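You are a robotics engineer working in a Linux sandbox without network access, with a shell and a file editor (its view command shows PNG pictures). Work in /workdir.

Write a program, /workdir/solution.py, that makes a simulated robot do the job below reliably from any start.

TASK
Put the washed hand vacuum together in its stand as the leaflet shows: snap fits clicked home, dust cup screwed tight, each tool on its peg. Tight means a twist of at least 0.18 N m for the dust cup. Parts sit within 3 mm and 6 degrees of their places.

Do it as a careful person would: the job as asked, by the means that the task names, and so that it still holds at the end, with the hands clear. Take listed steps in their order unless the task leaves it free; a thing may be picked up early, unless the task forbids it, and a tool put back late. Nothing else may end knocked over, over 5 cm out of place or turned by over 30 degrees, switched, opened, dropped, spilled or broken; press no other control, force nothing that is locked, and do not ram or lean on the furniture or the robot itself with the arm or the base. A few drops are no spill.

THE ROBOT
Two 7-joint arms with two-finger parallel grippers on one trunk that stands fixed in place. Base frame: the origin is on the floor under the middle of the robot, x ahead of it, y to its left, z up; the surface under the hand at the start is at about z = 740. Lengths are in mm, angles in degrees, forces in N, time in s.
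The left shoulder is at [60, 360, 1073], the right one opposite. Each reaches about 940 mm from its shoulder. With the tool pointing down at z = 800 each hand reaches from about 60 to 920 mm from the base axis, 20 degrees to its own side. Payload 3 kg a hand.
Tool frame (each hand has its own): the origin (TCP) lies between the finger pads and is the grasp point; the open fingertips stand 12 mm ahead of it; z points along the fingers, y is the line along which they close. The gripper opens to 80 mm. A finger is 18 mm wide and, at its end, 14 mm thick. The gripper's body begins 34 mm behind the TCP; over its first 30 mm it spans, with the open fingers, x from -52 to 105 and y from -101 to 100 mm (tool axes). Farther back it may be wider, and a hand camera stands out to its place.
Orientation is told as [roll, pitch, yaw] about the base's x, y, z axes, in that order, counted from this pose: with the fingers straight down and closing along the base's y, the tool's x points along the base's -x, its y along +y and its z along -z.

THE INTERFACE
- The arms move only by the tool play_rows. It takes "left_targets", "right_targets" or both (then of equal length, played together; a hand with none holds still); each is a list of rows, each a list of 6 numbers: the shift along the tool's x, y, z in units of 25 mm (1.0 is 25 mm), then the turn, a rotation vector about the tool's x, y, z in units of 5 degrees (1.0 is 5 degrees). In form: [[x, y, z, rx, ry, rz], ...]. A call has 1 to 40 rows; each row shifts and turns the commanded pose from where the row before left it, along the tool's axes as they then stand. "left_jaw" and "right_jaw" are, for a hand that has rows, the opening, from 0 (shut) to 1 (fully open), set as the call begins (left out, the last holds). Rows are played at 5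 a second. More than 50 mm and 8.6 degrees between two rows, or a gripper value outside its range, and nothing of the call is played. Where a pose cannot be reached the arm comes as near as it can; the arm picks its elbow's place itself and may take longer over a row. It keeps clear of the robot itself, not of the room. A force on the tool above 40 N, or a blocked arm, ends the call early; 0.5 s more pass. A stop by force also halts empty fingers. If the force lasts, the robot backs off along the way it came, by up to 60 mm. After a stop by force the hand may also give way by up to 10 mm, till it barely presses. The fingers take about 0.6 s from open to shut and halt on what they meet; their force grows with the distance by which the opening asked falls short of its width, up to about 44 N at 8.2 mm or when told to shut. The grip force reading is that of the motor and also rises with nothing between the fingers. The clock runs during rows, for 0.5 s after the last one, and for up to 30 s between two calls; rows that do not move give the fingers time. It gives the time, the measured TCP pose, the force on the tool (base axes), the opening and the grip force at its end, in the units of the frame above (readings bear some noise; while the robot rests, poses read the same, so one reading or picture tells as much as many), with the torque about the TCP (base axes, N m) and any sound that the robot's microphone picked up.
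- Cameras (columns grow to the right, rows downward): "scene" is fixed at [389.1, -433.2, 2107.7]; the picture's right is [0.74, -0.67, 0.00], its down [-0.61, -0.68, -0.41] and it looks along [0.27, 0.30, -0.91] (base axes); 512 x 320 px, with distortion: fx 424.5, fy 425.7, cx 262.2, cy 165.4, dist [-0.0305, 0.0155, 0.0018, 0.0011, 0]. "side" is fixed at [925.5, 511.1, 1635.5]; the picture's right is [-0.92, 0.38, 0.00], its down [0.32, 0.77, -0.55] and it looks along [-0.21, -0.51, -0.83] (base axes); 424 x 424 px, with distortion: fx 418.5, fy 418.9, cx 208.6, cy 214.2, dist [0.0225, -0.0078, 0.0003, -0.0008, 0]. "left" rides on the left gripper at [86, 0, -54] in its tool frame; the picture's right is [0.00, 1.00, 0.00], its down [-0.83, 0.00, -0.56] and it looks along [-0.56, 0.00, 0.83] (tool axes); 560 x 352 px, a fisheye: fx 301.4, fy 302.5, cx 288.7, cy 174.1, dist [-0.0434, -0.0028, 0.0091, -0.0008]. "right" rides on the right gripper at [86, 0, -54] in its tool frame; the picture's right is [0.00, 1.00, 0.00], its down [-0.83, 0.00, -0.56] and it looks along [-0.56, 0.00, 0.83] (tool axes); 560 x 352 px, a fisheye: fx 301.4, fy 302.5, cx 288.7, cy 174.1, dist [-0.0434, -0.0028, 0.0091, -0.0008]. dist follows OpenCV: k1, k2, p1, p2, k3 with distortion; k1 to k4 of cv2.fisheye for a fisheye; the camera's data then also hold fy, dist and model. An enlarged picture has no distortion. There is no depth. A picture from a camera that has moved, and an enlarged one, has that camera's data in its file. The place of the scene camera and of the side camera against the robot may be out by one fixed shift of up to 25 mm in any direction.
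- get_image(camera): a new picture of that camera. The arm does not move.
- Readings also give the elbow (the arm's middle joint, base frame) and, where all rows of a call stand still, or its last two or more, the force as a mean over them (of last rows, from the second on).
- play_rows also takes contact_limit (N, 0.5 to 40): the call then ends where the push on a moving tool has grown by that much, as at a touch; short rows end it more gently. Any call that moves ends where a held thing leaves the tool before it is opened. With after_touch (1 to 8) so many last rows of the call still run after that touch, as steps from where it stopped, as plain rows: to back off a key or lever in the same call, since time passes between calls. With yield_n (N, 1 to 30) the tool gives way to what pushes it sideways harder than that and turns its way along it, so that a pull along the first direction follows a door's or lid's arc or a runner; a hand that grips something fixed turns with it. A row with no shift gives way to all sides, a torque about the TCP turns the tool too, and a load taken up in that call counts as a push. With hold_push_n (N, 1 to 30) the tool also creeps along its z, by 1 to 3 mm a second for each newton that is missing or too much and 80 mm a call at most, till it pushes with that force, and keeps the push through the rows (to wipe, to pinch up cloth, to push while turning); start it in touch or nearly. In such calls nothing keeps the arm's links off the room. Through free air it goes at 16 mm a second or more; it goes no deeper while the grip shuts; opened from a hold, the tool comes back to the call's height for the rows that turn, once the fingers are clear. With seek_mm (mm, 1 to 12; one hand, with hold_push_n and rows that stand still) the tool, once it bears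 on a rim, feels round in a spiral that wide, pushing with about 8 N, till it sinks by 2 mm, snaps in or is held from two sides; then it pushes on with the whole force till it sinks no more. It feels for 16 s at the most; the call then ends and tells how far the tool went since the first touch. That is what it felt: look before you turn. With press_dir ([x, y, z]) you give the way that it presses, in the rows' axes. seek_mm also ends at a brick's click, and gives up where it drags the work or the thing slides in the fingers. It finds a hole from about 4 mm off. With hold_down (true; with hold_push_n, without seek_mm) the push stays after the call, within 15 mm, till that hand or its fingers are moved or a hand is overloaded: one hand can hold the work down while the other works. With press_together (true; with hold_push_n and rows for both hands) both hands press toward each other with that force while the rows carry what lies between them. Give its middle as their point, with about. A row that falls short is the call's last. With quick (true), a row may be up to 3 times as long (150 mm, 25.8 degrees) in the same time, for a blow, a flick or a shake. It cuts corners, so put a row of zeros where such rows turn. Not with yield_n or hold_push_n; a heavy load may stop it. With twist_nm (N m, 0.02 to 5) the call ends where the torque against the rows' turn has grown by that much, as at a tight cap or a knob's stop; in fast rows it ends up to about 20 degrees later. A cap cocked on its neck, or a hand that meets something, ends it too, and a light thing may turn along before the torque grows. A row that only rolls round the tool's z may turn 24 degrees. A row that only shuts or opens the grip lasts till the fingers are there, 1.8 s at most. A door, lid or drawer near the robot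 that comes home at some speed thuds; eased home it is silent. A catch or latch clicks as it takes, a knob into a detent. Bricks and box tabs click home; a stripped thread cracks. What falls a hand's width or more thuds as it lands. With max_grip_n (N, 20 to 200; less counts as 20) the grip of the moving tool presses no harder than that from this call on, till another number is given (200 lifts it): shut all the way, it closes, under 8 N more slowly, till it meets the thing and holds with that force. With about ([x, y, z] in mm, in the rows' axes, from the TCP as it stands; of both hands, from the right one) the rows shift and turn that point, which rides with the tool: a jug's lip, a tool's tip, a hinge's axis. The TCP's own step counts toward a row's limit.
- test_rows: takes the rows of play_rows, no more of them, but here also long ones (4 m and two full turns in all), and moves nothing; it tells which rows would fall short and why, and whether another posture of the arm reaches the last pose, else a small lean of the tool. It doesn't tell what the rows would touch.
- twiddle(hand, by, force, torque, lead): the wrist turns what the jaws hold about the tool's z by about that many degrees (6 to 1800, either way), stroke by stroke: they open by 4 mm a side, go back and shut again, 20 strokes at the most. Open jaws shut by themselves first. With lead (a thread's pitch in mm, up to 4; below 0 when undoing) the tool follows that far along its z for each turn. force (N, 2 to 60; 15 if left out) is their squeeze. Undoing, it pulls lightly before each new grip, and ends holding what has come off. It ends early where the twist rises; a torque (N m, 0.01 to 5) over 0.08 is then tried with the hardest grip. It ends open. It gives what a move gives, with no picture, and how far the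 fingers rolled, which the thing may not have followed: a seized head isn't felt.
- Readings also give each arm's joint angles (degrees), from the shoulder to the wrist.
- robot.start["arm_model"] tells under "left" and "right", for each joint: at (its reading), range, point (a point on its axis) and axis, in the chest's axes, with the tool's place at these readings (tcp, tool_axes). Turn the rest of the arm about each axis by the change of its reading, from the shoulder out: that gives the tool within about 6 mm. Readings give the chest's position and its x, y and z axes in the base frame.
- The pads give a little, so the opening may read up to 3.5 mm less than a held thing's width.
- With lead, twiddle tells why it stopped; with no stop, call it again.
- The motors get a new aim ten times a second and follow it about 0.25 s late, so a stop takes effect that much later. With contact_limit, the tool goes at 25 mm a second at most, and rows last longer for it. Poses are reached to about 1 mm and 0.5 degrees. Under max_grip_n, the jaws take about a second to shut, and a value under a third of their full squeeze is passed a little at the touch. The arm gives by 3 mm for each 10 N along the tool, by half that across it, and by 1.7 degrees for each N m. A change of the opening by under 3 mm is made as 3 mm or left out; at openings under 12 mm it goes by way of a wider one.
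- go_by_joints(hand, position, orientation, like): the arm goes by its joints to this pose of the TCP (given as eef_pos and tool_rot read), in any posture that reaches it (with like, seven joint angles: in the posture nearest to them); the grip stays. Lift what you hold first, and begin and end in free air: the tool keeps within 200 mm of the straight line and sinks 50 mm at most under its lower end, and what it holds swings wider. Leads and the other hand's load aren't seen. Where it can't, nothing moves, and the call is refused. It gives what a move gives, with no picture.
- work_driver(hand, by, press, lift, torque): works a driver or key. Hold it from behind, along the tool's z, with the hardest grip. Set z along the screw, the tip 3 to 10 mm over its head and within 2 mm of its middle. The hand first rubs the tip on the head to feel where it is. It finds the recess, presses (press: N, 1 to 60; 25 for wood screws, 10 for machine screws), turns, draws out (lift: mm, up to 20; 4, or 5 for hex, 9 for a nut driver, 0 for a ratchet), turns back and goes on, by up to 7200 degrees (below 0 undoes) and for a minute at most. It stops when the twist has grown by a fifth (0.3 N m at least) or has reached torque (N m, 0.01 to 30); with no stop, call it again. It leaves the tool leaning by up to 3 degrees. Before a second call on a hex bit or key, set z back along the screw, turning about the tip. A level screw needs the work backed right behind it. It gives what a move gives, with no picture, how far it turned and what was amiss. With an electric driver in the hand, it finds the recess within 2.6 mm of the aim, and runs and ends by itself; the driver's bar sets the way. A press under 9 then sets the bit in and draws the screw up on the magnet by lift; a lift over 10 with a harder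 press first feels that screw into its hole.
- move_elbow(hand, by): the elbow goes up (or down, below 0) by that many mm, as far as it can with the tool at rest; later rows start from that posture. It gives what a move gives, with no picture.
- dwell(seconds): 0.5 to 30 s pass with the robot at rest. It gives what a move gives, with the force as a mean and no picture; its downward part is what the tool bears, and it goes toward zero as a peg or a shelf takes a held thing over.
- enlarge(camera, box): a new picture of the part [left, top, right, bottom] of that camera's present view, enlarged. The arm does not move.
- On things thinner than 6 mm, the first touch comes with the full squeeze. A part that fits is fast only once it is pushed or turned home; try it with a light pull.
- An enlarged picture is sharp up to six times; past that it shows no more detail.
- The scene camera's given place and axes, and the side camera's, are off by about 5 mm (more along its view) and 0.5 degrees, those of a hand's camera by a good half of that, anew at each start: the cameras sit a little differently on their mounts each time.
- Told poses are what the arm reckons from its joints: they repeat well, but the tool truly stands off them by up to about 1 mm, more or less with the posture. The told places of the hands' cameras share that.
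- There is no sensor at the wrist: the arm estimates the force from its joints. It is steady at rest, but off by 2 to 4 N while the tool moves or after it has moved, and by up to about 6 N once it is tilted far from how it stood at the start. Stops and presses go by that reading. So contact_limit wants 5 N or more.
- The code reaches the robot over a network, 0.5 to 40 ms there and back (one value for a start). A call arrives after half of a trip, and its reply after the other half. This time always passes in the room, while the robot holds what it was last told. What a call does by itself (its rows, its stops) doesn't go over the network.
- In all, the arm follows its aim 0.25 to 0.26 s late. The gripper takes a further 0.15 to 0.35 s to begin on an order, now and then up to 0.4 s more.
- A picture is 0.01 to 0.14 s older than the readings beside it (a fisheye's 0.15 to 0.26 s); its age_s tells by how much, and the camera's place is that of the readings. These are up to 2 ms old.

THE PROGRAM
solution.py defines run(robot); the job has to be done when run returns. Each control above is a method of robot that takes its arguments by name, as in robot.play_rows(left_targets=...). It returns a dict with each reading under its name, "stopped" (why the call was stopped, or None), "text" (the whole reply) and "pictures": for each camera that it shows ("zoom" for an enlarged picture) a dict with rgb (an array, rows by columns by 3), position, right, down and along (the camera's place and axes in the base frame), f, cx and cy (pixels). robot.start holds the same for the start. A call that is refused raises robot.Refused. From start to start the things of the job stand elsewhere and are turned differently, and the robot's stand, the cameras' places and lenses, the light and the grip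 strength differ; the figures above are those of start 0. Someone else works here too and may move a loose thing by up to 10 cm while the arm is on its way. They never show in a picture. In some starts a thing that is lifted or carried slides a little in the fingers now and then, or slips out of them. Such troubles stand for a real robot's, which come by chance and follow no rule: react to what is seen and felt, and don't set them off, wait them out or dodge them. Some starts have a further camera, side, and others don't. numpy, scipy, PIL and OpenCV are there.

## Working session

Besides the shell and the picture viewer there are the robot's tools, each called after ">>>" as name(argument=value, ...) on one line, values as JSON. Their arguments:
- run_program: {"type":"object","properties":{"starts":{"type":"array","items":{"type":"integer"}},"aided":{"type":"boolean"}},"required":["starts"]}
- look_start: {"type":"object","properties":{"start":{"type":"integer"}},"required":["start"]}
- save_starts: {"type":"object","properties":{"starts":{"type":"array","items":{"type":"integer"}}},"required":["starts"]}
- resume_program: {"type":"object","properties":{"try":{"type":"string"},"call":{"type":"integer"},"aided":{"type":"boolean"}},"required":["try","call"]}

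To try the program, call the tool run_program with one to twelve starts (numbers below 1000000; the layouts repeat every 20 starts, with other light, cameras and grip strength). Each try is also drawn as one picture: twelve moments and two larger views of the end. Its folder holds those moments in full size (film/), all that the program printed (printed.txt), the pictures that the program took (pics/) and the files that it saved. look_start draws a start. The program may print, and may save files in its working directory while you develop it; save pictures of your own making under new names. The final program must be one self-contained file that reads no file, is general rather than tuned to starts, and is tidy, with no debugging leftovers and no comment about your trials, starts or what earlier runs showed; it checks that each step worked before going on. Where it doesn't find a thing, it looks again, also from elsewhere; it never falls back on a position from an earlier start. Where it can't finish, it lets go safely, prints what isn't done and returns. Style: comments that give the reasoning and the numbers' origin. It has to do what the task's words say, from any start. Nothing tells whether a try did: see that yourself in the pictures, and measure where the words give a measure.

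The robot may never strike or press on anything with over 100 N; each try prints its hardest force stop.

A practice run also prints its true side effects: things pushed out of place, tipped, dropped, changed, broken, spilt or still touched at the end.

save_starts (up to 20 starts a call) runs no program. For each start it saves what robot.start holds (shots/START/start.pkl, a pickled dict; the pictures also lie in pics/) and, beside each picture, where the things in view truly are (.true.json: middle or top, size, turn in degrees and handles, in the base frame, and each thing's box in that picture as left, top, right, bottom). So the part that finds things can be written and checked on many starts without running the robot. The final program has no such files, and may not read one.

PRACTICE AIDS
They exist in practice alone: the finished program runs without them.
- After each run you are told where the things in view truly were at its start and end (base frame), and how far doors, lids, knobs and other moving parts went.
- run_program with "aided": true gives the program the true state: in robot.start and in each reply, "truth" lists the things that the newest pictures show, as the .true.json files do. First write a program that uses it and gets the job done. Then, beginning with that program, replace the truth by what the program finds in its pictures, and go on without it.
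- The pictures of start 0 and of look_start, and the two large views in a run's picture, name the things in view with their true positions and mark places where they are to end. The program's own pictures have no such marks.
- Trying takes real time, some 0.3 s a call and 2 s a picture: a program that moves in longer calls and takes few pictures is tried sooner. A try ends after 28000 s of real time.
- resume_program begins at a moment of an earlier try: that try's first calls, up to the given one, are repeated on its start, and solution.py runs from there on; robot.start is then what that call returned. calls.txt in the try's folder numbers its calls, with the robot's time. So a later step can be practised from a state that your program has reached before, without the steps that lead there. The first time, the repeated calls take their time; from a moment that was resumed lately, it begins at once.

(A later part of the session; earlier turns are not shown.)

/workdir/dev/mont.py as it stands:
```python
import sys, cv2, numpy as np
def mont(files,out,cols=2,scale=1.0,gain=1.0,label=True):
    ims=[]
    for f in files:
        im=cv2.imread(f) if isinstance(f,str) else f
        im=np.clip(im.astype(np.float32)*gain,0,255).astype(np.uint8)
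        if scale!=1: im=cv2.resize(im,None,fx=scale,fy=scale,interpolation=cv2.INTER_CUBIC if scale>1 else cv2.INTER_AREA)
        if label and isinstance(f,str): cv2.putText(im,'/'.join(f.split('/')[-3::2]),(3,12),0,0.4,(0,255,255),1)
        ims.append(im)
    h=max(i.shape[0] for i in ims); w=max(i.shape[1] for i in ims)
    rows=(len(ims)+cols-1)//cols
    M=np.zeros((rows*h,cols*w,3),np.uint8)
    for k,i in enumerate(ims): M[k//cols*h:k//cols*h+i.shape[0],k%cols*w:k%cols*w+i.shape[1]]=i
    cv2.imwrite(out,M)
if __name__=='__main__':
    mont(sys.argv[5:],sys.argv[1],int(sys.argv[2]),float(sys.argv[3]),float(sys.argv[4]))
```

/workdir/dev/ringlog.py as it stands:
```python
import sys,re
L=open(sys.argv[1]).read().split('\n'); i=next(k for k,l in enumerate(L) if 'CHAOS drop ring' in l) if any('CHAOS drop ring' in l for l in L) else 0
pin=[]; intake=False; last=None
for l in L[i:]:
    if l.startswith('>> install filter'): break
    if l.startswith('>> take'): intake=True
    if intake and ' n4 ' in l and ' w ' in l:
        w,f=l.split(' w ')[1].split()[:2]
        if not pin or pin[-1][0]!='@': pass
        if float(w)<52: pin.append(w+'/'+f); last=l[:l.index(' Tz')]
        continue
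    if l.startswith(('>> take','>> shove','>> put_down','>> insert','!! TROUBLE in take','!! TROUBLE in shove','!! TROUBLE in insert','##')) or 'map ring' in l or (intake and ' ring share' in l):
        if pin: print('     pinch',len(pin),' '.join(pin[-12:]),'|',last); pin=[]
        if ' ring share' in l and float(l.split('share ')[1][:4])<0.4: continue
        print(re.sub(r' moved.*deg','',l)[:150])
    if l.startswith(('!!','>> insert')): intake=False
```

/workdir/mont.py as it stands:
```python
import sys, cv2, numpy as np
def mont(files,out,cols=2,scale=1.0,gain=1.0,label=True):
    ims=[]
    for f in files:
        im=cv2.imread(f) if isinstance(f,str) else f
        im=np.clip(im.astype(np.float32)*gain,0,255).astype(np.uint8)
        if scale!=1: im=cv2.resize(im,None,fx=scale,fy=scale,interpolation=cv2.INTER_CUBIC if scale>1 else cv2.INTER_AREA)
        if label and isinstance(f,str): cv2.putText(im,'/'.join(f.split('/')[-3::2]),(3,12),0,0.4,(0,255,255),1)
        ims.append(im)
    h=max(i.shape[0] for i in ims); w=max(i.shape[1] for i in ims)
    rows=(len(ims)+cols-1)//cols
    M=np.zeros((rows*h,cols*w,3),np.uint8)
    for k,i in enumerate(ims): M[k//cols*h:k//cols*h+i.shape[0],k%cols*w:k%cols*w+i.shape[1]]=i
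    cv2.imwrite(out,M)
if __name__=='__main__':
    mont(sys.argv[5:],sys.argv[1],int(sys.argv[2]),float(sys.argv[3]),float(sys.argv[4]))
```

>>> run_program(starts=[2002,2004,2011,2001,2014,2015,2017,2019], aided=true)

```text
start 2002: the program ran to its end; ended at 665 s after 424 calls; force stops 0; side effects: none; picture: runs/055_start2002/film.png
truly, at the start (base frame, mm): battery pack middle [729.0, 393.0, 780.0], turned -137.0 degrees; sealing ring middle [633.0, 319.0, 760.0], turned -85.0 degrees; foam sleeve middle [540.0, 411.0, 764.0], turned -85.0 degrees; mesh strainer middle [565.0, 348.0, 768.0], turned -67.0 degrees; extension tube middle [683.0, -294.0, 796.0], turned -95.0 degrees; crevice nozzle middle [755.0, -212.0, 788.0], turned -156.0 degrees; dusting brush middle [552.0, -317.0, 772.0], turned -24.0 degrees; mattress nozzle middle [627.0, -218.0, 775.0], turned -136.0 degrees; motor unit middle [605.0, 435.0, 770.0], turned -4.0 degrees; pleated filter middle [578.0, 281.0, 758.0], turned 174.0 degrees; dust cup middle [723.0, -152.0, 770.0], turned -63.0 degrees; nose cone middle [550.0, -198.0, 765.0], turned 102.0 degrees; nozzle tray middle [653.0, -230.0, 745.0], turned -90.0 degrees; vacuum stand middle [678.0, 70.0, 763.0], turned -90.0 degrees; vacuum parts tray middle [629.0, 369.0, 751.0], turned -85.0 degrees; vacuum leaflet middle [944.0, 105.0, 873.0], turned -77.0 degrees
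truly, at the end (base frame, mm): battery pack middle [679.0, 165.0, 794.0], turned -153.0 degrees; sealing ring middle [679.0, 165.0, 876.0], turned -13.0 degrees; foam sleeve middle [540.0, 412.0, 764.0], turned -85.0 degrees; mesh strainer middle [565.0, 349.0, 768.0], turned -67.0 degrees; extension tube middle [683.0, -294.0, 796.0], turned -95.0 degrees; crevice nozzle middle [755.0, -212.0, 788.0], turned -156.0 degrees; dusting brush middle [552.0, -317.0, 772.0], turned -24.0 degrees; mattress nozzle middle [627.0, -218.0, 775.0], turned -136.0 degrees; motor unit middle [679.0, 165.0, 859.0], turned -177.0 degrees; pleated filter middle [577.0, 278.0, 759.0], turned -101.0 degrees; dust cup middle [723.0, -152.0, 770.0], turned -63.0 degrees; nose cone middle [550.0, -198.0, 765.0], turned 102.0 degrees; vacuum stand middle [678.0, 70.0, 763.0], turned -90.0 degrees; vacuum leaflet middle [944.0, 105.0, 873.0], turned -77.0 degrees; vacuum parts tray middle [629.0, 369.0, 751.0], turned -85.0 degrees; nozzle tray middle [653.0, -230.0, 745.0], turned -90.0 degrees
the motor isn't where it was
the ring slipped out of the fingers
the fingers closed to 4 mm on the ring
RING SEATED

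start 2004: the program ran to its end; ended at 491 s after 303 calls; force stops 0; side effects: none; picture: runs/055_start2004/film.png
truly, at the start (base frame, mm): battery pack middle [832.0, 272.0, 780.0], turned -114.0 degrees; sealing ring middle [728.0, 236.0, 760.0], turned -100.0 degrees; foam sleeve middle [680.0, 367.0, 764.0], turned 97.0 degrees; mesh strainer middle [671.0, 274.0, 768.0], turned -75.0 degrees; extension tube middle [631.0, -256.0, 796.0], turned 122.0 degrees; crevice nozzle middle [685.0, -295.0, 788.0], turned -176.0 degrees; dusting brush middle [755.0, -278.0, 772.0], turned -86.0 degrees; mattress nozzle middle [764.0, -332.0, 775.0], turned 78.0 degrees; motor unit middle [746.0, 334.0, 787.0], turned -100.0 degrees; pleated filter middle [815.0, 348.0, 758.0], turned -9.0 degrees; dust cup middle [815.0, -283.0, 771.0], turned -132.0 degrees; nose cone middle [833.0, -396.0, 765.0], turned -89.0 degrees; vacuum parts tray middle [737.0, 285.0, 751.0], turned -100.0 degrees; nozzle tray middle [748.0, -347.0, 745.0], turned -89.0 degrees; vacuum stand middle [778.0, -30.0, 763.0], turned -90.0 degrees
truly, at the end (base frame, mm): battery pack middle [778.0, 65.0, 794.0], turned -144.0 degrees; sealing ring middle [779.0, 65.0, 876.0], turned -35.0 degrees; foam sleeve middle [680.0, 367.0, 764.0], turned 97.0 degrees; mesh strainer middle [671.0, 274.0, 768.0], turned -75.0 degrees; extension tube middle [631.0, -256.0, 796.0], turned 122.0 degrees; crevice nozzle middle [685.0, -295.0, 788.0], turned -176.0 degrees; dusting brush middle [755.0, -278.0, 772.0], turned -86.0 degrees; mattress nozzle middle [764.0, -332.0, 775.0], turned 78.0 degrees; motor unit middle [778.0, 65.0, 859.0], turned -131.0 degrees; pleated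 filter middle [814.0, 346.0, 759.0], turned -100.0 degrees; dust cup middle [815.0, -283.0, 771.0], turned -132.0 degrees; nose cone middle [833.0, -396.0, 765.0], turned -89.0 degrees; vacuum stand middle [778.0, -30.0, 763.0], turned -90.0 degrees; vacuum parts tray middle [737.0, 285.0, 751.0], turned -100.0 degrees; vacuum leaflet middle [1046.0, -115.0, 873.0], turned -75.0 degrees
the ring slipped out of the fingers
RING SEATED

start 2011: the program ran to its end; ended at 459 s after 295 calls; force stops 0; side effects: none; picture: runs/055_start2011/film.png
truly, at the start (base frame, mm): battery pack middle [737.0, 226.0, 780.0], turned -88.0 degrees; sealing ring middle [655.0, 123.0, 760.0], turned -88.0 degrees; foam sleeve middle [568.0, 90.0, 764.0], turned 4.0 degrees; mesh strainer middle [564.0, 149.0, 768.0], turned -139.0 degrees; extension tube middle [652.0, -415.0, 796.0], turned 122.0 degrees; crevice nozzle middle [596.0, -355.0, 788.0], turned -122.0 degrees; dusting brush middle [573.0, -426.0, 772.0], turned 75.0 degrees; mattress nozzle middle [538.0, -327.0, 775.0], turned -168.0 degrees; motor unit middle [652.0, 223.0, 787.0], turned -88.0 degrees; pleated filter middle [719.0, 161.0, 758.0], turned 51.0 degrees; dust cup middle [751.0, -385.0, 770.0], turned 72.0 degrees; nose cone middle [736.0, -463.0, 765.0], turned -92.0 degrees; vacuum parts tray middle [653.0, 173.0, 751.0], turned -88.0 degrees; vacuum stand middle [678.0, -130.0, 763.0], turned -90.0 degrees; nozzle tray middle [653.0, -410.0, 745.0], turned -92.0 degrees
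truly, at the end (base frame, mm): battery pack middle [678.0, -35.0, 794.0], turned -103.0 degrees; sealing ring middle [679.0, -35.0, 876.0], turned -147.0 degrees; foam sleeve middle [568.0, 90.0, 764.0], turned 4.0 degrees; mesh strainer middle [564.0, 149.0, 768.0], turned -139.0 degrees; extension tube middle [652.0, -415.0, 796.0], turned 122.0 degrees; crevice nozzle middle [596.0, -355.0, 788.0], turned -122.0 degrees; dusting brush middle [573.0, -426.0, 772.0], turned 75.0 degrees; mattress nozzle middle [538.0, -327.0, 775.0], turned -168.0 degrees; motor unit middle [678.0, -35.0, 859.0], turned -103.0 degrees; pleated filter middle [721.0, 160.0, 758.0], turned -40.0 degrees; dust cup middle [751.0, -385.0, 770.0], turned 72.0 degrees; nose cone middle [736.0, -463.0, 765.0], turned -92.0 degrees; vacuum stand middle [678.0, -130.0, 763.0], turned -90.0 degrees; vacuum parts tray middle [653.0, 173.0, 751.0], turned -88.0 degrees; vacuum leaflet middle [953.0, -215.0, 873.0], turned -91.0 degrees; nozzle tray middle [653.0, -410.0, 745.0], turned -92.0 degrees
the ring slipped out of the fingers
RING SEATED

start 2001: the program ran to its end; ended at 541 s after 329 calls; force stops 0; side effects: none; picture: runs/055_start2001/film.png
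truly, at the start (base frame, mm): battery pack middle [729.0, 269.0, 780.0], turned 9.0 degrees; sealing ring middle [633.0, 156.0, 760.0], turned -94.0 degrees; foam sleeve middle [550.0, 277.0, 764.0], turned 79.0 degrees; mesh strainer middle [528.0, 221.0, 768.0], turned 22.0 degrees; extension tube middle [645.0, -529.0, 796.0], turned 168.0 degrees; crevice nozzle middle [562.0, -393.0, 788.0], turned -64.0 degrees; dusting brush middle [624.0, -472.0, 772.0], turned -64.0 degrees; mattress nozzle middle [649.0, -379.0, 775.0], turned 37.0 degrees; motor unit middle [640.0, 255.0, 787.0], turned -94.0 degrees; pleated filter middle [749.0, 193.0, 758.0], turned -119.0 degrees; dust cup middle [716.0, -371.0, 770.0], turned -38.0 degrees; nose cone middle [752.0, -510.0, 765.0], turned 92.0 degrees; vacuum parts tray middle [637.0, 205.0, 751.0], turned -94.0 degrees; vacuum stand middle [678.0, -130.0, 763.0], turned -90.0 degrees; nozzle tray middle [666.0, -441.0, 745.0], turned -84.0 degrees
truly, at the end (base frame, mm): battery pack middle [678.0, -35.0, 794.0], turned -6.0 degrees; sealing ring middle [679.0, -35.0, 876.0], turned -144.0 degrees; foam sleeve middle [550.0, 277.0, 764.0], turned 79.0 degrees; mesh strainer middle [528.0, 221.0, 768.0], turned 22.0 degrees; extension tube middle [645.0, -529.0, 796.0], turned 168.0 degrees; crevice nozzle middle [562.0, -393.0, 788.0], turned -64.0 degrees; dusting brush middle [624.0, -472.0, 772.0], turned -64.0 degrees; mattress nozzle middle [649.0, -379.0, 775.0], turned 37.0 degrees; motor unit middle [678.0, -35.0, 859.0], turned -122.0 degrees; pleated filter middle [747.0, 193.0, 759.0], turned 180.0 degrees; dust cup middle [716.0, -371.0, 770.0], turned -38.0 degrees; nose cone middle [752.0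, -510.0, 765.0], turned 92.0 degrees; vacuum stand middle [678.0, -130.0, 763.0], turned -90.0 degrees; vacuum leaflet middle [941.0, -151.0, 873.0], turned -94.0 degrees; vacuum parts tray middle [637.0, 206.0, 751.0], turned -94.0 degrees
the motor slipped out of the fingers
the ring slipped out of the fingers
RING SEATED

start 2014: the program ran to its end; ended at 601 s after 349 calls; force stops 0; side effects: none; picture: runs/055_start2014/film.png
truly, at the start (base frame, mm): battery pack middle [848.0, 340.0, 780.0], turned -113.0 degrees; sealing ring middle [748.0, 266.0, 760.0], turned -98.0 degrees; foam sleeve middle [679.0, 377.0, 764.0], turned -98.0 degrees; mesh strainer middle [664.0, 278.0, 768.0], turned -98.0 degrees; extension tube middle [641.0, -256.0, 796.0], turned -69.0 degrees; crevice nozzle middle [651.0, -326.0, 788.0], turned -13.0 degrees; dusting brush middle [709.0, -306.0, 772.0], turned -37.0 degrees; mattress nozzle middle [753.0, -218.0, 775.0], turned -99.0 degrees; motor unit middle [763.0, 365.0, 787.0], turned -98.0 degrees; pleated filter middle [659.0, 333.0, 758.0], turned 71.0 degrees; dust cup middle [837.0, -231.0, 782.0], turned -99.0 degrees; nose cone middle [658.0, -173.0, 765.0], turned 163.0 degrees; nozzle tray middle [746.0, -268.0, 745.0], turned -99.0 degrees; vacuum stand middle [778.0, 20.0, 763.0], turned -90.0 degrees; vacuum parts tray middle [756.0, 315.0, 751.0], turned -98.0 degrees
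truly, at the end (base frame, mm): battery pack middle [778.0, 115.0, 794.0], turned -128.0 degrees; sealing ring middle [778.0, 115.0, 876.0], turned 178.0 degrees; foam sleeve middle [678.0, 378.0, 764.0], turned -99.0 degrees; mesh strainer middle [664.0, 279.0, 768.0], turned -99.0 degrees; extension tube middle [641.0, -256.0, 796.0], turned -69.0 degrees; crevice nozzle middle [651.0, -326.0, 788.0], turned -13.0 degrees; dusting brush middle [709.0, -306.0, 772.0], turned -37.0 degrees; mattress nozzle middle [753.0, -218.0, 775.0], turned -99.0 degrees; motor unit middle [778.0, 115.0, 859.0], turned -115.0 degrees; pleated filter middle [661.0, 332.0, 759.0], turned -17.0 degrees; dust cup middle [837.0, -231.0, 782.0], turned -99.0 degrees; nose cone middle [658.0, -173.0, 765.0], turned 163.0 degrees; vacuum stand middle [778.0, 20.0, 763.0], turned -90.0 degrees; vacuum parts tray middle [755.0, 315.0, 751.0], turned -99.0 degrees; vacuum leaflet middle [1045.0, -44.0, 873.0], turned -89.0 degrees; nozzle tray middle [746.0, -268.0, 745.0], turned -99.0 degrees
the ring slipped out of the fingers
RING SEATED

start 2015: the program ran to its end; ended at 452 s after 291 calls; force stops 0; side effects: none; picture: runs/055_start2015/film.png
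truly, at the start (base frame, mm): battery pack middle [774.0, 432.0, 780.0], turned -81.0 degrees; sealing ring middle [706.0, 320.0, 760.0], turned -81.0 degrees; foam sleeve middle [648.0, 450.0, 764.0], turned -170.0 degrees; mesh strainer middle [582.0, 396.0, 768.0], turned 59.0 degrees; extension tube middle [642.0, -180.0, 796.0], turned 55.0 degrees; crevice nozzle middle [685.0, -236.0, 788.0], turned 140.0 degrees; dusting brush middle [595.0, -311.0, 772.0], turned -179.0 degrees; mattress nozzle middle [600.0, -254.0, 775.0], turned 118.0 degrees; motor unit middle [713.0, 389.0, 770.0], turned -52.0 degrees; pleated filter middle [797.0, 373.0, 758.0], turned 172.0 degrees; dust cup middle [784.0, -177.0, 782.0], turned -84.0 degrees; nose cone middle [799.0, -249.0, 765.0], turned -148.0 degrees; vacuum stand middle [728.0, 70.0, 763.0], turned -90.0 degrees; nozzle tray middle [705.0, -235.0, 745.0], turned -84.0 degrees; vacuum parts tray middle [698.0, 369.0, 751.0], turned -81.0 degrees; vacuum leaflet middle [993.0, 75.0, 873.0], turned -90.0 degrees
truly, at the end (base frame, mm): battery pack middle [729.0, 165.0, 794.0], turned -95.0 degrees; sealing ring middle [729.0, 165.0, 876.0], turned -19.0 degrees; foam sleeve middle [648.0, 450.0, 764.0], turned -170.0 degrees; mesh strainer middle [582.0, 395.0, 768.0], turned 59.0 degrees; extension tube middle [642.0, -180.0, 796.0], turned 55.0 degrees; crevice nozzle middle [685.0, -236.0, 788.0], turned 140.0 degrees; dusting brush middle [595.0, -311.0, 772.0], turned -179.0 degrees; mattress nozzle middle [600.0, -254.0, 775.0], turned 118.0 degrees; motor unit middle [729.0, 165.0, 859.0], turned 170.0 degrees; pleated filter middle [796.0, 375.0, 759.0], turned 104.0 degrees; dust cup middle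 [784.0, -177.0, 782.0], turned -84.0 degrees; nose cone middle [799.0, -249.0, 765.0], turned -148.0 degrees; vacuum stand middle [728.0, 70.0, 763.0], turned -90.0 degrees; vacuum parts tray middle [698.0, 369.0, 751.0], turned -81.0 degrees; vacuum leaflet middle [993.0, 75.0, 873.0], turned -90.0 degrees
the ring slipped out of the fingers
RING SEATED

start 2017: the program ran to its end; ended at 502 s after 311 calls; force stops 0; side effects: none; picture: runs/055_start2017/film.png
truly, at the start (base frame, mm): battery pack middle [745.0, 303.0, 780.0], turned -152.0 degrees; sealing ring middle [676.0, 173.0, 760.0], turned -86.0 degrees; foam sleeve middle [572.0, 253.0, 764.0], turned -74.0 degrees; mesh strainer middle [573.0, 150.0, 768.0], turned -50.0 degrees; extension tube middle [629.0, -390.0, 796.0], turned -35.0 degrees; crevice nozzle middle [594.0, -331.0, 788.0], turned -157.0 degrees; dusting brush middle [681.0, -471.0, 772.0], turned -155.0 degrees; mattress nozzle middle [551.0, -419.0, 775.0], turned -121.0 degrees; motor unit middle [647.0, 260.0, 770.0], turned -118.0 degrees; pleated filter middle [752.0, 230.0, 758.0], turned 179.0 degrees; dust cup middle [738.0, -330.0, 782.0], turned -90.0 degrees; nose cone middle [714.0, -407.0, 765.0], turned -99.0 degrees; vacuum parts tray middle [673.0, 223.0, 751.0], turned -86.0 degrees; vacuum stand middle [678.0, -80.0, 763.0], turned -90.0 degrees; nozzle tray middle [653.0, -380.0, 745.0], turned -90.0 degrees
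truly, at the end (base frame, mm): battery pack middle [679.0, 15.0, 794.0], turned 178.0 degrees; sealing ring middle [679.0, 15.0, 876.0], turned -131.0 degrees; foam sleeve middle [572.0, 253.0, 764.0], turned -74.0 degrees; mesh strainer middle [573.0, 150.0, 768.0], turned -50.0 degrees; extension tube middle [629.0, -390.0, 796.0], turned -35.0 degrees; crevice nozzle middle [594.0, -331.0, 788.0], turned -157.0 degrees; dusting brush middle [681.0, -471.0, 772.0], turned -155.0 degrees; mattress nozzle middle [551.0, -419.0, 775.0], turned -121.0 degrees; motor unit middle [679.0, 15.0, 859.0], turned 80.0 degrees; pleated filter middle [752.0, 228.0, 758.0], turned -90.0 degrees; dust cup middle [738.0, -330.0, 782.0], turned -90.0 degrees; nose cone middle [714.0, -407.0, 765.0], turned -99.0 degrees; vacuum stand middle [678.0, -80.0, 763.0], turned -90.0 degrees; vacuum parts tray middle [673.0, 223.0, 751.0], turned -86.0 degrees; vacuum leaflet middle [953.0, -77.0, 873.0], turned -91.0 degrees; nozzle tray middle [653.0, -380.0, 745.0], turned -90.0 degrees
the motor isn't where it was
the ring slipped out of the fingers
RING SEATED

start 2019: the program ran to its end; ended at 1242 s after 830 calls; force stops 0; side effects: none; picture: runs/055_start2019/film.png
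truly, at the start (base frame, mm): battery pack middle [788.0, 380.0, 780.0], turned 0.0 degrees; sealing ring middle [703.0, 270.0, 760.0], turned -90.0 degrees; foam sleeve middle [640.0, 408.0, 764.0], turned 8.0 degrees; mesh strainer middle [630.0, 313.0, 768.0], turned 103.0 degrees; extension tube middle [674.0, -290.0, 796.0], turned -120.0 degrees; crevice nozzle middle [731.0, -273.0, 788.0], turned -134.0 degrees; dusting brush middle [625.0, -367.0, 772.0], turned 15.0 degrees; mattress nozzle middle [613.0, -302.0, 775.0], turned -121.0 degrees; motor unit middle [714.0, 370.0, 770.0], turned 108.0 degrees; pleated filter middle [773.0, 278.0, 758.0], turned 163.0 degrees; dust cup middle [674.0, -203.0, 770.0], turned -68.0 degrees; nose cone middle [787.0, -335.0, 765.0], turned -94.0 degrees; vacuum parts tray middle [703.0, 320.0, 751.0], turned -90.0 degrees; vacuum stand middle [728.0, 20.0, 763.0], turned -90.0 degrees
truly, at the end (base frame, mm): battery pack middle [728.0, 115.0, 794.0], turned -29.0 degrees; sealing ring middle [728.0, 129.0, 887.0], turned -88.0 degrees; foam sleeve middle [640.0, 408.0, 764.0], turned 8.0 degrees; mesh strainer middle [630.0, 313.0, 768.0], turned 103.0 degrees; extension tube middle [674.0, -290.0, 796.0], turned -120.0 degrees; crevice nozzle middle [731.0, -273.0, 788.0], turned -134.0 degrees; dusting brush middle [625.0, -367.0, 772.0], turned 15.0 degrees; mattress nozzle middle [613.0, -302.0, 775.0], turned -121.0 degrees; motor unit middle [728.0, 115.0, 859.0], turned 23.0 degrees; pleated filter middle [728.0, 124.0, 912.0], turned 65.0 degrees; dust cup middle [674.0, -203.0, 770.0], turned -68.0 degrees; nose cone middle [787.0, -335.0, 765.0], turned -94.0 degrees; vacuum parts tray middle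 [703.0, 320.0, 751.0], turned -90.0 degrees; nozzle tray middle [705.0, -280.0, 745.0], turned -94.0 degrees
the motor isn't where it was
the ring slipped out of the fingers
the left arm was stopped in row 5 (left hand): the force on the tool changed by as much as was asked; the commanded pose now lies on the row's line, as far along as the tool got
the filter's end is hidden
the filter's end is hidden
Not done: the filter isn't in its place; the foam isn't in its place; the strainer isn't in its place; the cup isn't in its place; the cone isn't in its place; the mattress isn't in its place; the brush isn't in its place; the crevice isn't in its place; the tube isn't in its place; the cup isn't screwed tight
```

```bash
cd /workdir && ls runs/055_start2019; python dev/ringlog.py runs/055_start2019/log.txt | head -70
```

```text
calls.txt
film
film.png
fit001.jpg
fit001.pkl
fit002.jpg
fit002.pkl
fit003.jpg
fit003.pkl
fit004.jpg
fit004.pkl
fit005.jpg
fit005.pkl
fit006.jpg
fit006.pkl
fit007.jpg
fit007.pkl
fit008.jpg
fit008.pkl
fit009.jpg
fit009.pkl
fit010.jpg
fit010.pkl
fit011.jpg
fit011.pkl
fit012.jpg
fit012.pkl
fit013.jpg
fit013.pkl
fit014.jpg
fit014.pkl
fit015.jpg
fit015.pkl
fit016.jpg
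fit016.pkl
fit017.jpg
fit017.pkl
fit018.jpg
fit018.pkl
fit019.jpg
fit019.pkl
fit020.jpg
fit020.pkl
fit021.jpg
fit021.pkl
fit022.jpg
fit022.pkl
fit023.jpg
fit023.pkl
fit024.jpg
fit024.pkl
fit025.jpg
fit025.pkl
fit026.jpg
fit026.pkl
fit027.jpg
fit027.pkl
fit028.jpg
fit028.pkl
fit029.jpg
fit029.pkl
fit030.jpg
fit030.pkl
fit031.jpg
fit031.pkl
fit032.jpg
fit032.pkl
fit033.jpg
fit033.pkl
fit034.jpg
fit034.pkl
fit035.jpg
fit035.pkl
fit036.jpg
fit036.pkl
fit037.jpg
fit037.pkl
fit038.jpg
fit038.pkl
fit039.jpg
fit039.pkl
fit040.jpg
fit040.pkl
fit041.jpg
fit041.pkl
fit042.jpg
fit042.pkl
fit043.jpg
fit043.pkl
fit044.jpg
fit044.pkl
fit045.jpg
fit045.pkl
fit046.jpg
fit046.pkl
fit047.jpg
fit047.pkl
fit048.jpg
fit048.pkl
fit049.jpg
fit049.pkl
fit050.jpg
fit050.pkl
fit051.jpg
fit051.pkl
fit052.jpg
fit052.pkl
fit053.jpg
fit053.pkl
fit054.jpg
fit054.pkl
fit055.jpg
fit055.pkl
fit056.jpg
fit056.pkl
fit057.jpg
fit057.pkl
fit058.jpg
fit058.pkl
fit059.jpg
fit059.pkl
fit060.jpg
fit060.pkl
fit061.jpg
fit061.pkl
fit062.jpg
fit062.pkl
fit063.jpg
fit063.pkl
fit064.jpg
fit064.pkl
fit065.jpg
fit065.pkl
fit066.jpg
fit066.pkl
fit067.jpg
fit067.pkl
fit068.jpg
fit068.pkl
fit069.jpg
fit069.pkl
fit070.jpg
fit070.pkl
fit071.jpg
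fit071.pkl
fit072.jpg
fit072.pkl
fit073.jpg
fit073.pkl
fit074.jpg
fit074.pkl
fit075.jpg
fit075.pkl
fit076.jpg
fit076.pkl
fit077.jpg
fit077.pkl
fit078.jpg
fit078.pkl
fit079.jpg
fit079.pkl
fit080.jpg
fit080.pkl
fit081.jpg
fit081.pkl
fit082.jpg
fit082.pkl
fit083.jpg
fit083.pkl
fit084.jpg
fit084.pkl
fit085.jpg
fit085.pkl
fit086.jpg
fit086.pkl
fit087.jpg
fit087.pkl
fit088.jpg
fit088.pkl
fit089.jpg
fit089.pkl
fit090.jpg
fit090.pkl
fit091.jpg
fit091.pkl
fit092.jpg
fit092.pkl
fit093.jpg
fit093.pkl
fit094.jpg
fit094.pkl
fit095.jpg
fit095.pkl
fit096.jpg
fit096.pkl
fit097.jpg
fit097.pkl
fit098.jpg
fit098.pkl
fit099.jpg
fit099.pkl
fit100.jpg
fit100.pkl
fit101.jpg
fit101.pkl
fit102.jpg
fit102.pkl
fit103.jpg
fit103.pkl
fit104.jpg
fit104.pkl
fit105.jpg
fit105.pkl
fit106.jpg
fit106.pkl
fit107.jpg
fit107.pkl
fit108.jpg
fit108.pkl
fit109.jpg
fit109.pkl
fit110.jpg
fit110.pkl
fit111.jpg
fit111.pkl
fit112.jpg
fit112.pkl
fit113.jpg
fit113.pkl
fit114.jpg
fit114.pkl
fit115.jpg
fit115.pkl
fit116.jpg
fit116.pkl
fit117.jpg
fit117.pkl
fit118.jpg
fit118.pkl
fit119.jpg
fit119.pkl
fit120.jpg
fit120.pkl
fit121.jpg
fit121.pkl
fit122.jpg
fit122.pkl
fit123.jpg
fit123.pkl
fit124.jpg
fit124.pkl
fit125.jpg
fit125.pkl
fit126.jpg
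fit126.pkl
fit127.jpg
fit127.pkl
fit128.jpg
fit128.pkl
fit129.jpg
fit129.pkl
fit130.jpg
fit130.pkl
fit131.jpg
fit131.pkl
fit132.jpg
fit132.pkl
fit133.jpg
fit133.pkl
fit134.jpg
fit134.pkl
log.txt
pics
printed.txt
solution.py
state0096.pkl
state0120.pkl
state0189.pkl
state0229.pkl
state0324.pkl
state0762.pkl
state0822.pkl
## CHAOS drop ring [728.1, 129.3, 955.1]
!! TROUBLE in insert the ring slipped out of the fingers
   map ring [727.8, 116.5, 875.5] 0 [-0.2, -8.5, -7.5]
```

```bash
cd /workdir && grep -n "CHAOS drop ring" runs/055_start2019/log.txt; awk '/CHAOS drop ring/{f=1} f' runs/055_start2019/log.txt | grep -v "^ *[0-9.]* \(play\|go_by\)" | grep -v " n[0-9]* " | cut -c1-170 | head -90
```

```text
309:## CHAOS drop ring [728.1, 129.3, 955.1]
## CHAOS drop ring [728.1, 129.3, 955.1]
!! TROUBLE in insert the ring slipped out of the fingers
!! TROUBLE in install the ring slipped out of the fingers
>> recover cpu 79
>> survey cpu 79
>> search cpu 88
>> secure ring cpu 104
   fit 45 ring share 0.61 at [727.8, 116.5, 874.1] tilt 5.3 moved [-0.6, -0.1, -1.5] 5.3 deg | truth [728.0, 125.0, 883.0] 41 err [-0.2, -8.5, -8.9]
   fit 46 ring share 0.53 at [729.1, 114.7, 878.9] tilt 10.1 moved [0.7, -1.9, -11.6] 10.1 deg | truth [728.0, 125.0, 883.0] 41 err [1.1, -10.3, -4.1]
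>> check_seated cpu 106
>> search cpu 106
   map stand [727.7, 20.8, 763.2] 0 [-0.3, 0.8, 0.2]
   map first tray [702.6, 320.6, 745.0] 0
   map second tray [705.4, -279.7, 745.0] 0
   map leaflet [964.1, 37.4, 869.3] 60
   map mattress [612.8, -301.6, 775.6] 0 [-0.2, 0.4, 0.6]
   map brush [624.7, -366.9, 772.2] 0 [-0.3, 0.1, 0.2]
   map tube [674.0, -289.5, 796.9] 0 [-0.0, 0.5, 0.9]
   map cone [787.5, -335.3, 765.5] 0 [0.5, -0.3, 0.5]
   map filter [772.5, 275.9, 759.1] 91 [0.5, 0.9, 1.1]
   map foam [639.9, 408.5, 764.4] 0 [-0.1, 0.5, 0.4]
   map crevice [731.2, -273.3, 788.9] 0 [0.2, -0.3, 0.9]
   map strainer [630.1, 313.4, 768.3] 0 [0.1, 0.4, 0.3]
   map cup [673.7, -202.7, 771.2] 91 [-0.3, 0.3, 1.2]
   map boss [703.1, 270.3, 754.5] 0
   map battery [728.4, 116.2, 794.0] 0 [0.4, 0.2, 0.0]
   map motor [728.4, 116.6, 859.0] 0 [0.4, 0.6, 0.0]
   map ring [727.8, 116.5, 875.5] 0 [-0.2, -8.5, -7.5]
>> install filter cpu 106
>> check_ends filter cpu 106
   fit 47 filter share 0.75 at [772.1, 275.1, 758.9] tilt 89.6 moved [-0.4, -0.8, -0.2] 1.3 deg | truth [772.0, 275.0, 758.0] 90 err [0.1, 0.1, 0.9]
   fit 48 filter share 0.65 at [772.9, 274.9, 759.0] tilt 87.6 moved [0.4, -1.0, -0.0] 3.3 deg | truth [772.0, 275.0, 758.0] 90 err [0.9, -0.1, 1.0]
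   fit 49 filter share 0.75 at [772.1, 275.1, 758.9] tilt 89.6 moved [-0.0, 0.0, -0.0] 0.0 deg | truth [772.0, 275.0, 758.0] 90 err [0.1, 0.1, 0.9]
>> take filter cost 3.1 rise 130 48 grasp [5.91, 0.0, 18.04, -0.98, 0.0, -0.17] cpu 110
   fit 50 filter share 0.74 at [772.1, 275.7, 758.8] tilt 90.2 moved [0.0, 0.6, -0.1] 0.7 deg | truth [772.0, 275.0, 758.0] 90 err [0.1, 0.7, 0.8]
   fit 51 filter share 0.76 at [771.8, 275.4, 758.6] tilt 90.2 moved [-0.3, -0.3, -0.2] 0.8 deg | truth [772.0, 275.0, 758.0] 90 err [-0.2, 0.4, 0.6]
   fit 52 filter share 0.72 at [772.2, 275.5, 758.4] tilt 90.3 moved [0.4, 0.1, -0.2] 0.6 deg | truth [772.0, 275.0, 758.0] 90 err [0.2, 0.5, 0.4]
   fit 53 filter share 0.80 at [772.9, 275.6, 889.1] tilt 90.1 moved [0.6, -0.4, 0.7] 0.3 deg | truth [773.0, 276.0, 889.0] 90 err [-0.1, -0.4, 0.1]
>> insert left cpu 111
   fit 54 filter share 0.67 at [728.3, 165.9, 955.7] tilt 0.2 moved [-0.1, 0.1, 0.1] 0.0 deg | truth [728.0, 165.0, 956.0] 0 err [0.3, 0.9, -0.3]
   fit 55 filter share 0.68 at [728.1, 116.1, 926.3] tilt 0.2 moved [0.0, -0.0, 0.2] 0.1 deg | truth [728.0, 115.0, 926.0] 0 err [0.1, 1.1, 0.3]
   fit 56 filter share 0.69 at [728.2, 116.6, 925.5] tilt 0.6 moved [-0.1, 0.1, -0.1] 0.3 deg | truth [728.0, 116.0, 926.0] 1 err [0.2, 0.6, -0.5]
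>> press left filter cpu 112
>> secure filter left cpu 112
   fit 57 filter share 0.62 at [730.0, 119.0, 911.9] tilt 20.0 moved [1.6, 2.4, 3.8] 20.0 deg | truth [728.0, 120.0, 911.0] 17 err [2.0, -1.0, 0.9]
   fit 58 filter share 0.67 at [730.2, 120.0, 914.6] tilt 19.9 moved [1.8, 3.4, -5.5] 19.8 deg | truth [728.0, 120.0, 911.0] 17 err [2.2, 0.0, 3.6]
   fit 59 filter share 0.63 at [728.2, 117.2, 914.6] tilt 6.8 moved [-0.2, 0.6, 6.6] 6.7 deg | truth [728.0, 120.0, 911.0] 17 err [0.2, -2.8, 3.6]
   fit 60 filter share 0.77 at [728.5, 119.7, 912.4] tilt 16.4 moved [0.1, 3.1, -7.7] 16.3 deg | truth [728.0, 120.0, 911.0] 17 err [0.5, -0.3, 1.4]
>> tamp filter cpu 113
>> press left filter cpu 113
   fit 61 filter share 0.71 at [728.0, 119.9, 911.2] tilt 15.4 moved [-0.4, 3.2, 3.1] 15.3 deg | truth [728.0, 120.0, 911.0] 15 err [0.0, -0.1, 0.2]
   fit 62 filter share 0.71 at [728.0, 119.9, 911.3] tilt 15.4 moved [-0.4, 3.3, -8.8] 15.3 deg | truth [728.0, 120.0, 911.0] 15 err [-0.0, -0.1, 0.3]
   fit 63 filter share 0.69 at [728.1, 119.7, 911.0] tilt 15.4 moved [-0.3, 3.1, 3.0] 15.4 deg | truth [728.0, 120.0, 911.0] 15 err [0.1, -0.3, 0.0]
   fit 64 filter share 0.53 at [728.7, 119.7, 911.4] tilt 14.9 moved [0.3, 3.1, -8.7] 14.8 deg | truth [728.0, 120.0, 911.0] 15 err [0.7, -0.3, 0.4]
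>> tamp filter cpu 114
>> press left filter cpu 114
   fit 65 filter share 0.71 at [727.6, 119.5, 910.9] tilt 15.2 moved [-0.8, 2.8, 2.9] 15.2 deg | truth [727.0, 120.0, 911.0] 15 err [0.6, -0.5, -0.1]
   fit 66 filter share 0.71 at [727.5, 119.5, 911.1] tilt 15.2 moved [-0.9, 2.8, -9.0] 15.2 deg | truth [727.0, 120.0, 911.0] 15 err [0.5, -0.5, 0.1]
   fit 67 filter share 0.76 at [727.4, 119.3, 910.7] tilt 15.4 moved [-1.0, 2.6, 2.6] 15.4 deg | truth [727.0, 120.0, 911.0] 15 err [0.4, -0.7, -0.3]
   fit 68 filter share 0.18 at [727.9, 117.1, 918.2] tilt 4.2 moved [-0.5, 0.5, -1.8] 4.2 deg | truth [727.0, 120.0, 911.0] 15 err [0.9, -2.9, 7.2]
>> check_ends filter cpu 115
   fit 69 filter share 0.73 at [727.9, 118.9, 910.7] tilt 15.7 moved [0.4, -0.4, 0.0] 0.3 deg | truth [727.0, 120.0, 911.0] 15 err [0.9, -1.1, -0.3]
   fit 70 filter share 0.38 at [724.2, 123.6, 910.4] tilt 8.1 moved [-3.2, 4.3, -0.3] 18.4 deg | truth [727.0, 120.0, 911.0] 15 err [-2.8, 3.6, -0.6]
   fit 71 filter share 0.73 at [727.9, 118.9, 910.7] tilt 15.7 moved [0.0, -0.0, 0.0] 0.2 deg | truth [727.0, 120.0, 911.0] 15 err [0.9, -1.1, -0.3]
>> take filter cost 0.1 rise 48 48 grasp [0.0, 0.0, 30.0, 0.0, 0.0, -1.0] cpu 115
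   fit 72 filter share 0.71 at [727.9, 119.6, 910.8] tilt 15.2 moved [0.1, 0.7, 0.1] 0.6 deg | truth [727.0, 120.0, 911.0] 15 err [0.9, -0.4, -0.2]
   fit 73 filter share 0.73 at [727.7, 119.5, 911.1] tilt 15.2 moved [-0.3, -0.1, 0.3] 0.5 deg | truth [727.0, 120.0, 911.0] 15 err [0.7, -0.5, 0.1]
   fit 74 filter share 0.72 at [727.6, 119.7, 911.2] tilt 15.3 moved [-0.0, 0.1, 0.1] 0.3 deg | truth [727.0, 120.0, 911.0] 15 err [0.6, -0.3, 0.2]
   fit 75 filter share 0.74 at [726.6, 119.0, 959.5] tilt 15.0 moved [-0.6, 0.2, 0.9] 0.4 deg | truth [727.0, 119.0, 959.0] 15 err [-0.4, 0.0, 0.5]
>> insert left cpu 116
   fit 76 filter share 0.74 at [728.3, 116.1, 956.1] tilt 0.2 moved [-0.0, 0.1, -0.3] 0.1 deg | truth [728.0, 116.0, 956.0] 0 err [0.3, 0.1, 0.1]
   fit 77 motor share 0.65 at [728.5, 115.3, 859.2] tilt 0.1 moved [0.1, -1.3, 0.2] 0.0 deg | truth [728.0, 115.0, 859.0] 0 err [0.5, 0.3, 0.2]
   fit 78 filter share 0.71 at [728.4, 115.2, 926.8] tilt 0.2 moved [-0.0, -0.0, 0.1] 0.1 deg | truth [728.0, 115.0, 926.0] 0 err [0.4, 0.2, 0.8]
   fit 79 motor share 0.71 at [728.4, 115.3, 859.4] tilt 0.1 moved [-0.1, -0.0, 0.2] 0.0 deg | truth [728.0, 115.0, 859.0] 0 err [0.4, 0.3, 0.4]
>> press left filter cpu 117
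>> secure filter left cpu 117
   fit 80 filter share 0.69 at [728.2, 120.0, 911.2] tilt 16.5 moved [-0.1, 4.7, 2.8] 16.4 deg | truth [728.0, 120.0, 911.0] 17 err [0.2, -0.0, 0.2]
   fit 81 filter share 0.28 at [728.4, 115.2, 920.1] tilt 1.8 moved [0.1, -0.1, -0.3] 1.9 deg | truth [728.0, 120.0, 911.0] 17 err [0.4, -4.8, 9.1]
   fit 82 filter share 0.75 at [728.1, 120.0, 911.8] tilt 16.6 moved [-0.3, 4.7, 3.4] 16.6 deg | truth [728.0, 120.0, 911.0] 17 err [0.1, 0.0, 0.8]
   fit 83 filter share 0.75 at [728.2, 120.0, 912.0] tilt 16.6 moved [-0.2, 4.7, -8.5] 16.6 deg | truth [728.0, 120.0, 911.0] 17 err [0.2, -0.0, 1.0]
>> tamp filter cpu 117
>> press left filter cpu 118
   fit 84 filter share 0.69 at [728.4, 119.7, 911.5] tilt 15.7 moved [0.1, 4.5, 3.0] 15.6 deg | truth [728.0, 120.0, 911.0] 16 err [0.4, -0.3, 0.5]
   fit 85 filter share 0.69 at [728.3, 119.8, 911.6] tilt 15.6 moved [-0.0, 4.5, -8.8] 15.6 deg | truth [728.0, 120.0, 911.0] 16 err [0.3, -0.2, 0.6]
   fit 86 filter share 0.72 at [727.8, 119.9, 912.4] tilt 15.5 moved [-0.5, 4.6, 4.0] 15.4 deg | truth [728.0, 120.0, 911.0] 16 err [-0.2, -0.1, 1.4]
   fit 87 filter share 0.71 at [727.6, 119.8, 912.7] tilt 15.4 moved [-0.7, 4.5, -7.7] 15.4 deg | truth [728.0, 120.0, 911.0] 16 err [-0.4, -0.2, 1.7]
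>> tamp filter cpu 118
>> press left filter cpu 119
   fit 88 filter share 0.70 at [728.3, 119.6, 911.4] tilt 14.5 moved [-0.1, 4.3, 3.0] 14.4 deg | truth [728.0, 119.0, 911.0] 15 err [0.3, 0.6, 0.4]
   fit 89 filter share 0.69 at [728.2, 119.6, 911.6] tilt 14.5 moved [-0.2, 4.3, -8.9] 14.4 deg | truth [728.0, 119.0, 911.0] 15 err [0.2, 0.6, 0.6]
```

```bash
cd /workdir && cat dev/debug.py; python dev/mont.py v/m.png 2 1.2 1 runs/055_start2019/fit045.jpg runs/055_start2019/fit046.jpg; grep -n "^SEEN" -B6 -A6 src/*.py; grep -n "def plausible" -A25 src/35_finder.py; grep -n "def colour_match" -A25 src/35_finder.py
```

```text
# ---- debug ----
import time as _time, traceback as _tb, pickle as _pk
_NAMES={'battery pack':'battery','motor unit':'motor','sealing ring':'ring','pleated filter':'filter','foam sleeve':'foam','mesh strainer':'strainer','dust cup':'cup','nose cone':'cone','extension tube':'tube','crevice nozzle':'crevice','dusting brush':'brush','mattress nozzle':'mattress','vacuum stand':'stand'}
_truth={}; _n=[0,0]; _f=[None]; _job=[None]
def _log(*a):
    if _f[0] is None: _f[0]=open('log.txt','w')
    print(*a,file=_f[0],flush=True)
def _r(v,d=1): return np.round(np.asarray(v,float),d).tolist()
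_call=Link.call
def _dcall(self,control,**a):
    _n[0]+=1
    try: r=_call(self,control,**a)
    except Trouble as e: _log(_n[0],control,'REFUSED',e,a); raise
    for t in r.get('truth') or []: _truth[_NAMES.get(t['name'])]=t
    if 'left_eef_pos' in r:
        h=a.get('hand') or ('left' if 'left_targets' in a else 'right')
        extra=[l for l in r['text'].split('\n') if l.startswith('heard')]
        _log(_n[0],control[:4],h[0],'n%d'%len(a.get(h+'_targets',[])),r[h+'_eef_pos'],_r(r[h+'_tool_rot'],1),'F',r[h+'_wrist_force'],'Tz',r[h+'_torque'][2],'w',r[h+'_gripper_width'],r[h+'_grip_force'],(r['stopped'] or '')[:110],*extra, *([_r(np.array(r[h+'_joint angles'])-a['like'],0)] if 'like' in a and np.abs(np.array(r[h+'_joint angles'])-a['like']).max()>5 else []))
    return r
Link.call=_dcall
_refit=refit
def refit(thing,views,slack,others=(),axes=np.eye(3)):
    T0=thing.T; c0=thing.centre
    share=_refit(thing,views,slack,others,axes); _n[1]+=1
    t=_truth.get(thing.name)
    _log('   fit',_n[1],thing.name,'share %.2f'%share,'at',_r(thing.centre),'tilt %.1f'%angle(thing.axis,Z),'moved',_r(thing.centre-c0),'%.1f deg'%apart(T0,thing.T)[1],*(['| truth',_r(t['centre'],0),t['tilt'],'err',_r(thing.centre-t['centre'])] if t else []))
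    v=views[-1]; im=(255*(v.rgb[...,::-1]/255.)**.7).astype(np.uint8).copy()
    for u,w in v.pixels(apply(thing.T,thing.shape.edge_at[visible_edges(thing,v,others)]))[::2]: cv2.circle(im,(int(round(u*16)),int(round(w*16))),12,(0,255,0),-1,cv2.LINE_AA,4)
    cv2.putText(im,'%d %s %.2f'%(_n[1],thing.name,share),(5,20),0,.7,(0,255,255),2)
    cv2.imwrite('fit%03d.jpg'%_n[1],im)
    _pk.dump((thing.name,T0,thing.T,[(cv2.imencode('.png',v.rgb)[1],{k:x for k,x in v.picture.items() if k!='rgb'},v.mount.T,v.tool,v.opening) for v in views],slack,[(o.name,o.T) for o in others if o is not thing],axes,t),open('fit%03d.pkl'%_n[1],'wb'))
    return share
def _wrap(name):
    f=getattr(Job,name)
    def g(self,*a,**k):
        _job[0]=self
        _log('>>',name,*[x if isinstance(x,str) else x.side for x in a if isinstance(x,(str,Arm))],*['%s cost %.1f rise %d %d grasp %s'%(x.name,x.cost,x.source.rise,x.target.rise,_r(np.r_[x.grasp.T[:3,3],x.grasp.T[:3,2]],2)) for x in a if isinstance(x,Move)],'cpu %.0f'%_time.process_time())
        try: r=f(self,*a,**k)
        except Trouble as e: _log('!! TROUBLE in',name,e); raise
        if isinstance(r,(bool,np.bool_)): _log('<<',name,r)
        if name=='survey':
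            for n,t in self.bench.things.items(): _log('   map',n,_r(t.centre),round(angle(t.axis,Z)),*([_r(t.centre-_truth[n]['centre'])] if n in _truth else []))
        if name in('survey','install','screw_cup'):
            _pk.dump((_n[0],{k:(t.name,t.T) for k,t in self.bench.things.items()},self.bench.seated,[a.mount.T for a in self.arms],(self.tight,self.bench.screwed,self.link.sounds)),open('state%04d.pkl'%_n[0],'wb'))
        return r
    setattr(Job,name,g)
for _m in 'survey check_ends check_seated search secure take put_down insert press tamp install screw_cup recover shove'.split(): _wrap(_m)
src/30_views.py-2-# Pictures, and fitting shapes to their edges
src/30_views.py-3-# ======================================================================================
src/30_views.py-4-
src/30_views.py-5-SIGHT = 410.0       # farther off, a pixel of a plain view covers well over a millimetre, and the view is slanted
src/30_views.py-6-# The share of its edges that a thing must show in an enlarged view. Most parts show 0.55 to 0.9, and chance
src/30_views.py-7-# edges give up to 0.35. The soft parts have few and strong edges; the stand has many faint ones.
src/30_views.py:8:SEEN = defaultdict(lambda: 0.45, ring=0.55, foam=0.55, stand=0.3)
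src/30_views.py-9-
src/30_views.py-10-
src/30_views.py-11-class Thing:
src/30_views.py-12-    def __init__(self, name, T, squeeze=0):
src/30_views.py-13-        self.name, self.shape, self.T = name, oval(name, squeeze) if squeeze else SHAPES[name], T
src/30_views.py-14-
119:def plausible(thing, view, others):
120-    """A factor (0 to 1) on the share of edges that a close view bears out.
121-
122-    The parts are alike in outline but not in colour: the right one matches by 0.2 even in the hand's
123-    shadow, a wrong one by about half of that. And a few edges prove nothing.
124-    """
125-    return min(colour_match(thing, [view], others) / 0.2, 1) * min(len(visible_edges(thing, view, others)) / 80, 1)
126-
127-
128-def wrong_end(thing, view, others):
129-    """The filter's two ends differ only in the hole. Tells whether the one in view belies the pose."""
130-    foot_in_view = apply(inverse(thing.T), view.eye)[2] < thing.shape.middle[2]
131-    disc = np.array([(r * math.cos(a), r * math.sin(a), 1) for r in range(2, 10) for a in np.arange(48) * np.pi / 24])
132-    points = apply(thing.T, disc * (1, 1, 0 if foot_in_view else thing.shape.height))
133-    seen = view.shows(points, others)
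134-    if seen.mean() < 0.5:
135-        raise Trouble("the filter's end is hidden")
136-    tones = view.tones(view.pixels(points[None, seen]), 2.0)[0].mean(1)
137-    # The shut end is evenly shaded to within 0.7 %. The hole upsets that by 3 % even in shadow.
138-    uneven = np.median(np.abs(tones - disc[seen] @ np.linalg.lstsq(disc[seen], tones, rcond=None)[0]))
139-    return (uneven > 1.5) != foot_in_view
140-
141-
142-def resting_slack(thing, mm):
143-    """What may be unknown about a thing that rests on something: mostly its place and its heading."""
144-    # What lies may lie across a rim. For the flat ring, only a close look can tell.
109:def colour_match(thing, views, others):
110-    matches = [np.zeros(1)]
111-    for view in views:
112-        index = thing.shape.skin_seen_from(apply(inverse(thing.T), view.eye))[:80]
113-        index = index[view.shows(apply(thing.T, thing.shape.skin[index]), [o for o in others if o is not thing])]
114-        u, v = np.round(view.pixels(apply(thing.T, thing.shape.skin[index]))).astype(int).T
115-        matches.append(view.paints()[thing.shape.skin_paint[index], v, u] / 100)
116-    return np.concatenate(matches).mean()
117-
118-
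119-def plausible(thing, view, others):
120-    """A factor (0 to 1) on the share of edges that a close view bears out.
121-
122-    The parts are alike in outline but not in colour: the right one matches by 0.2 even in the hand's
123-    shadow, a wrong one by about half of that. And a few edges prove nothing.
124-    """
125-    return min(colour_match(thing, [view], others) / 0.2, 1) * min(len(visible_edges(thing, view, others)) / 80, 1)
126-
127-
128-def wrong_end(thing, view, others):
129-    """The filter's two ends differ only in the hole. Tells whether the one in view belies the pose."""
130-    foot_in_view = apply(inverse(thing.T), view.eye)[2] < thing.shape.middle[2]
131-    disc = np.array([(r * math.cos(a), r * math.sin(a), 1) for r in range(2, 10) for a in np.arange(48) * np.pi / 24])
132-    points = apply(thing.T, disc * (1, 1, 0 if foot_in_view else thing.shape.height))
133-    seen = view.shows(points, others)
134-    if seen.mean() < 0.5:
```

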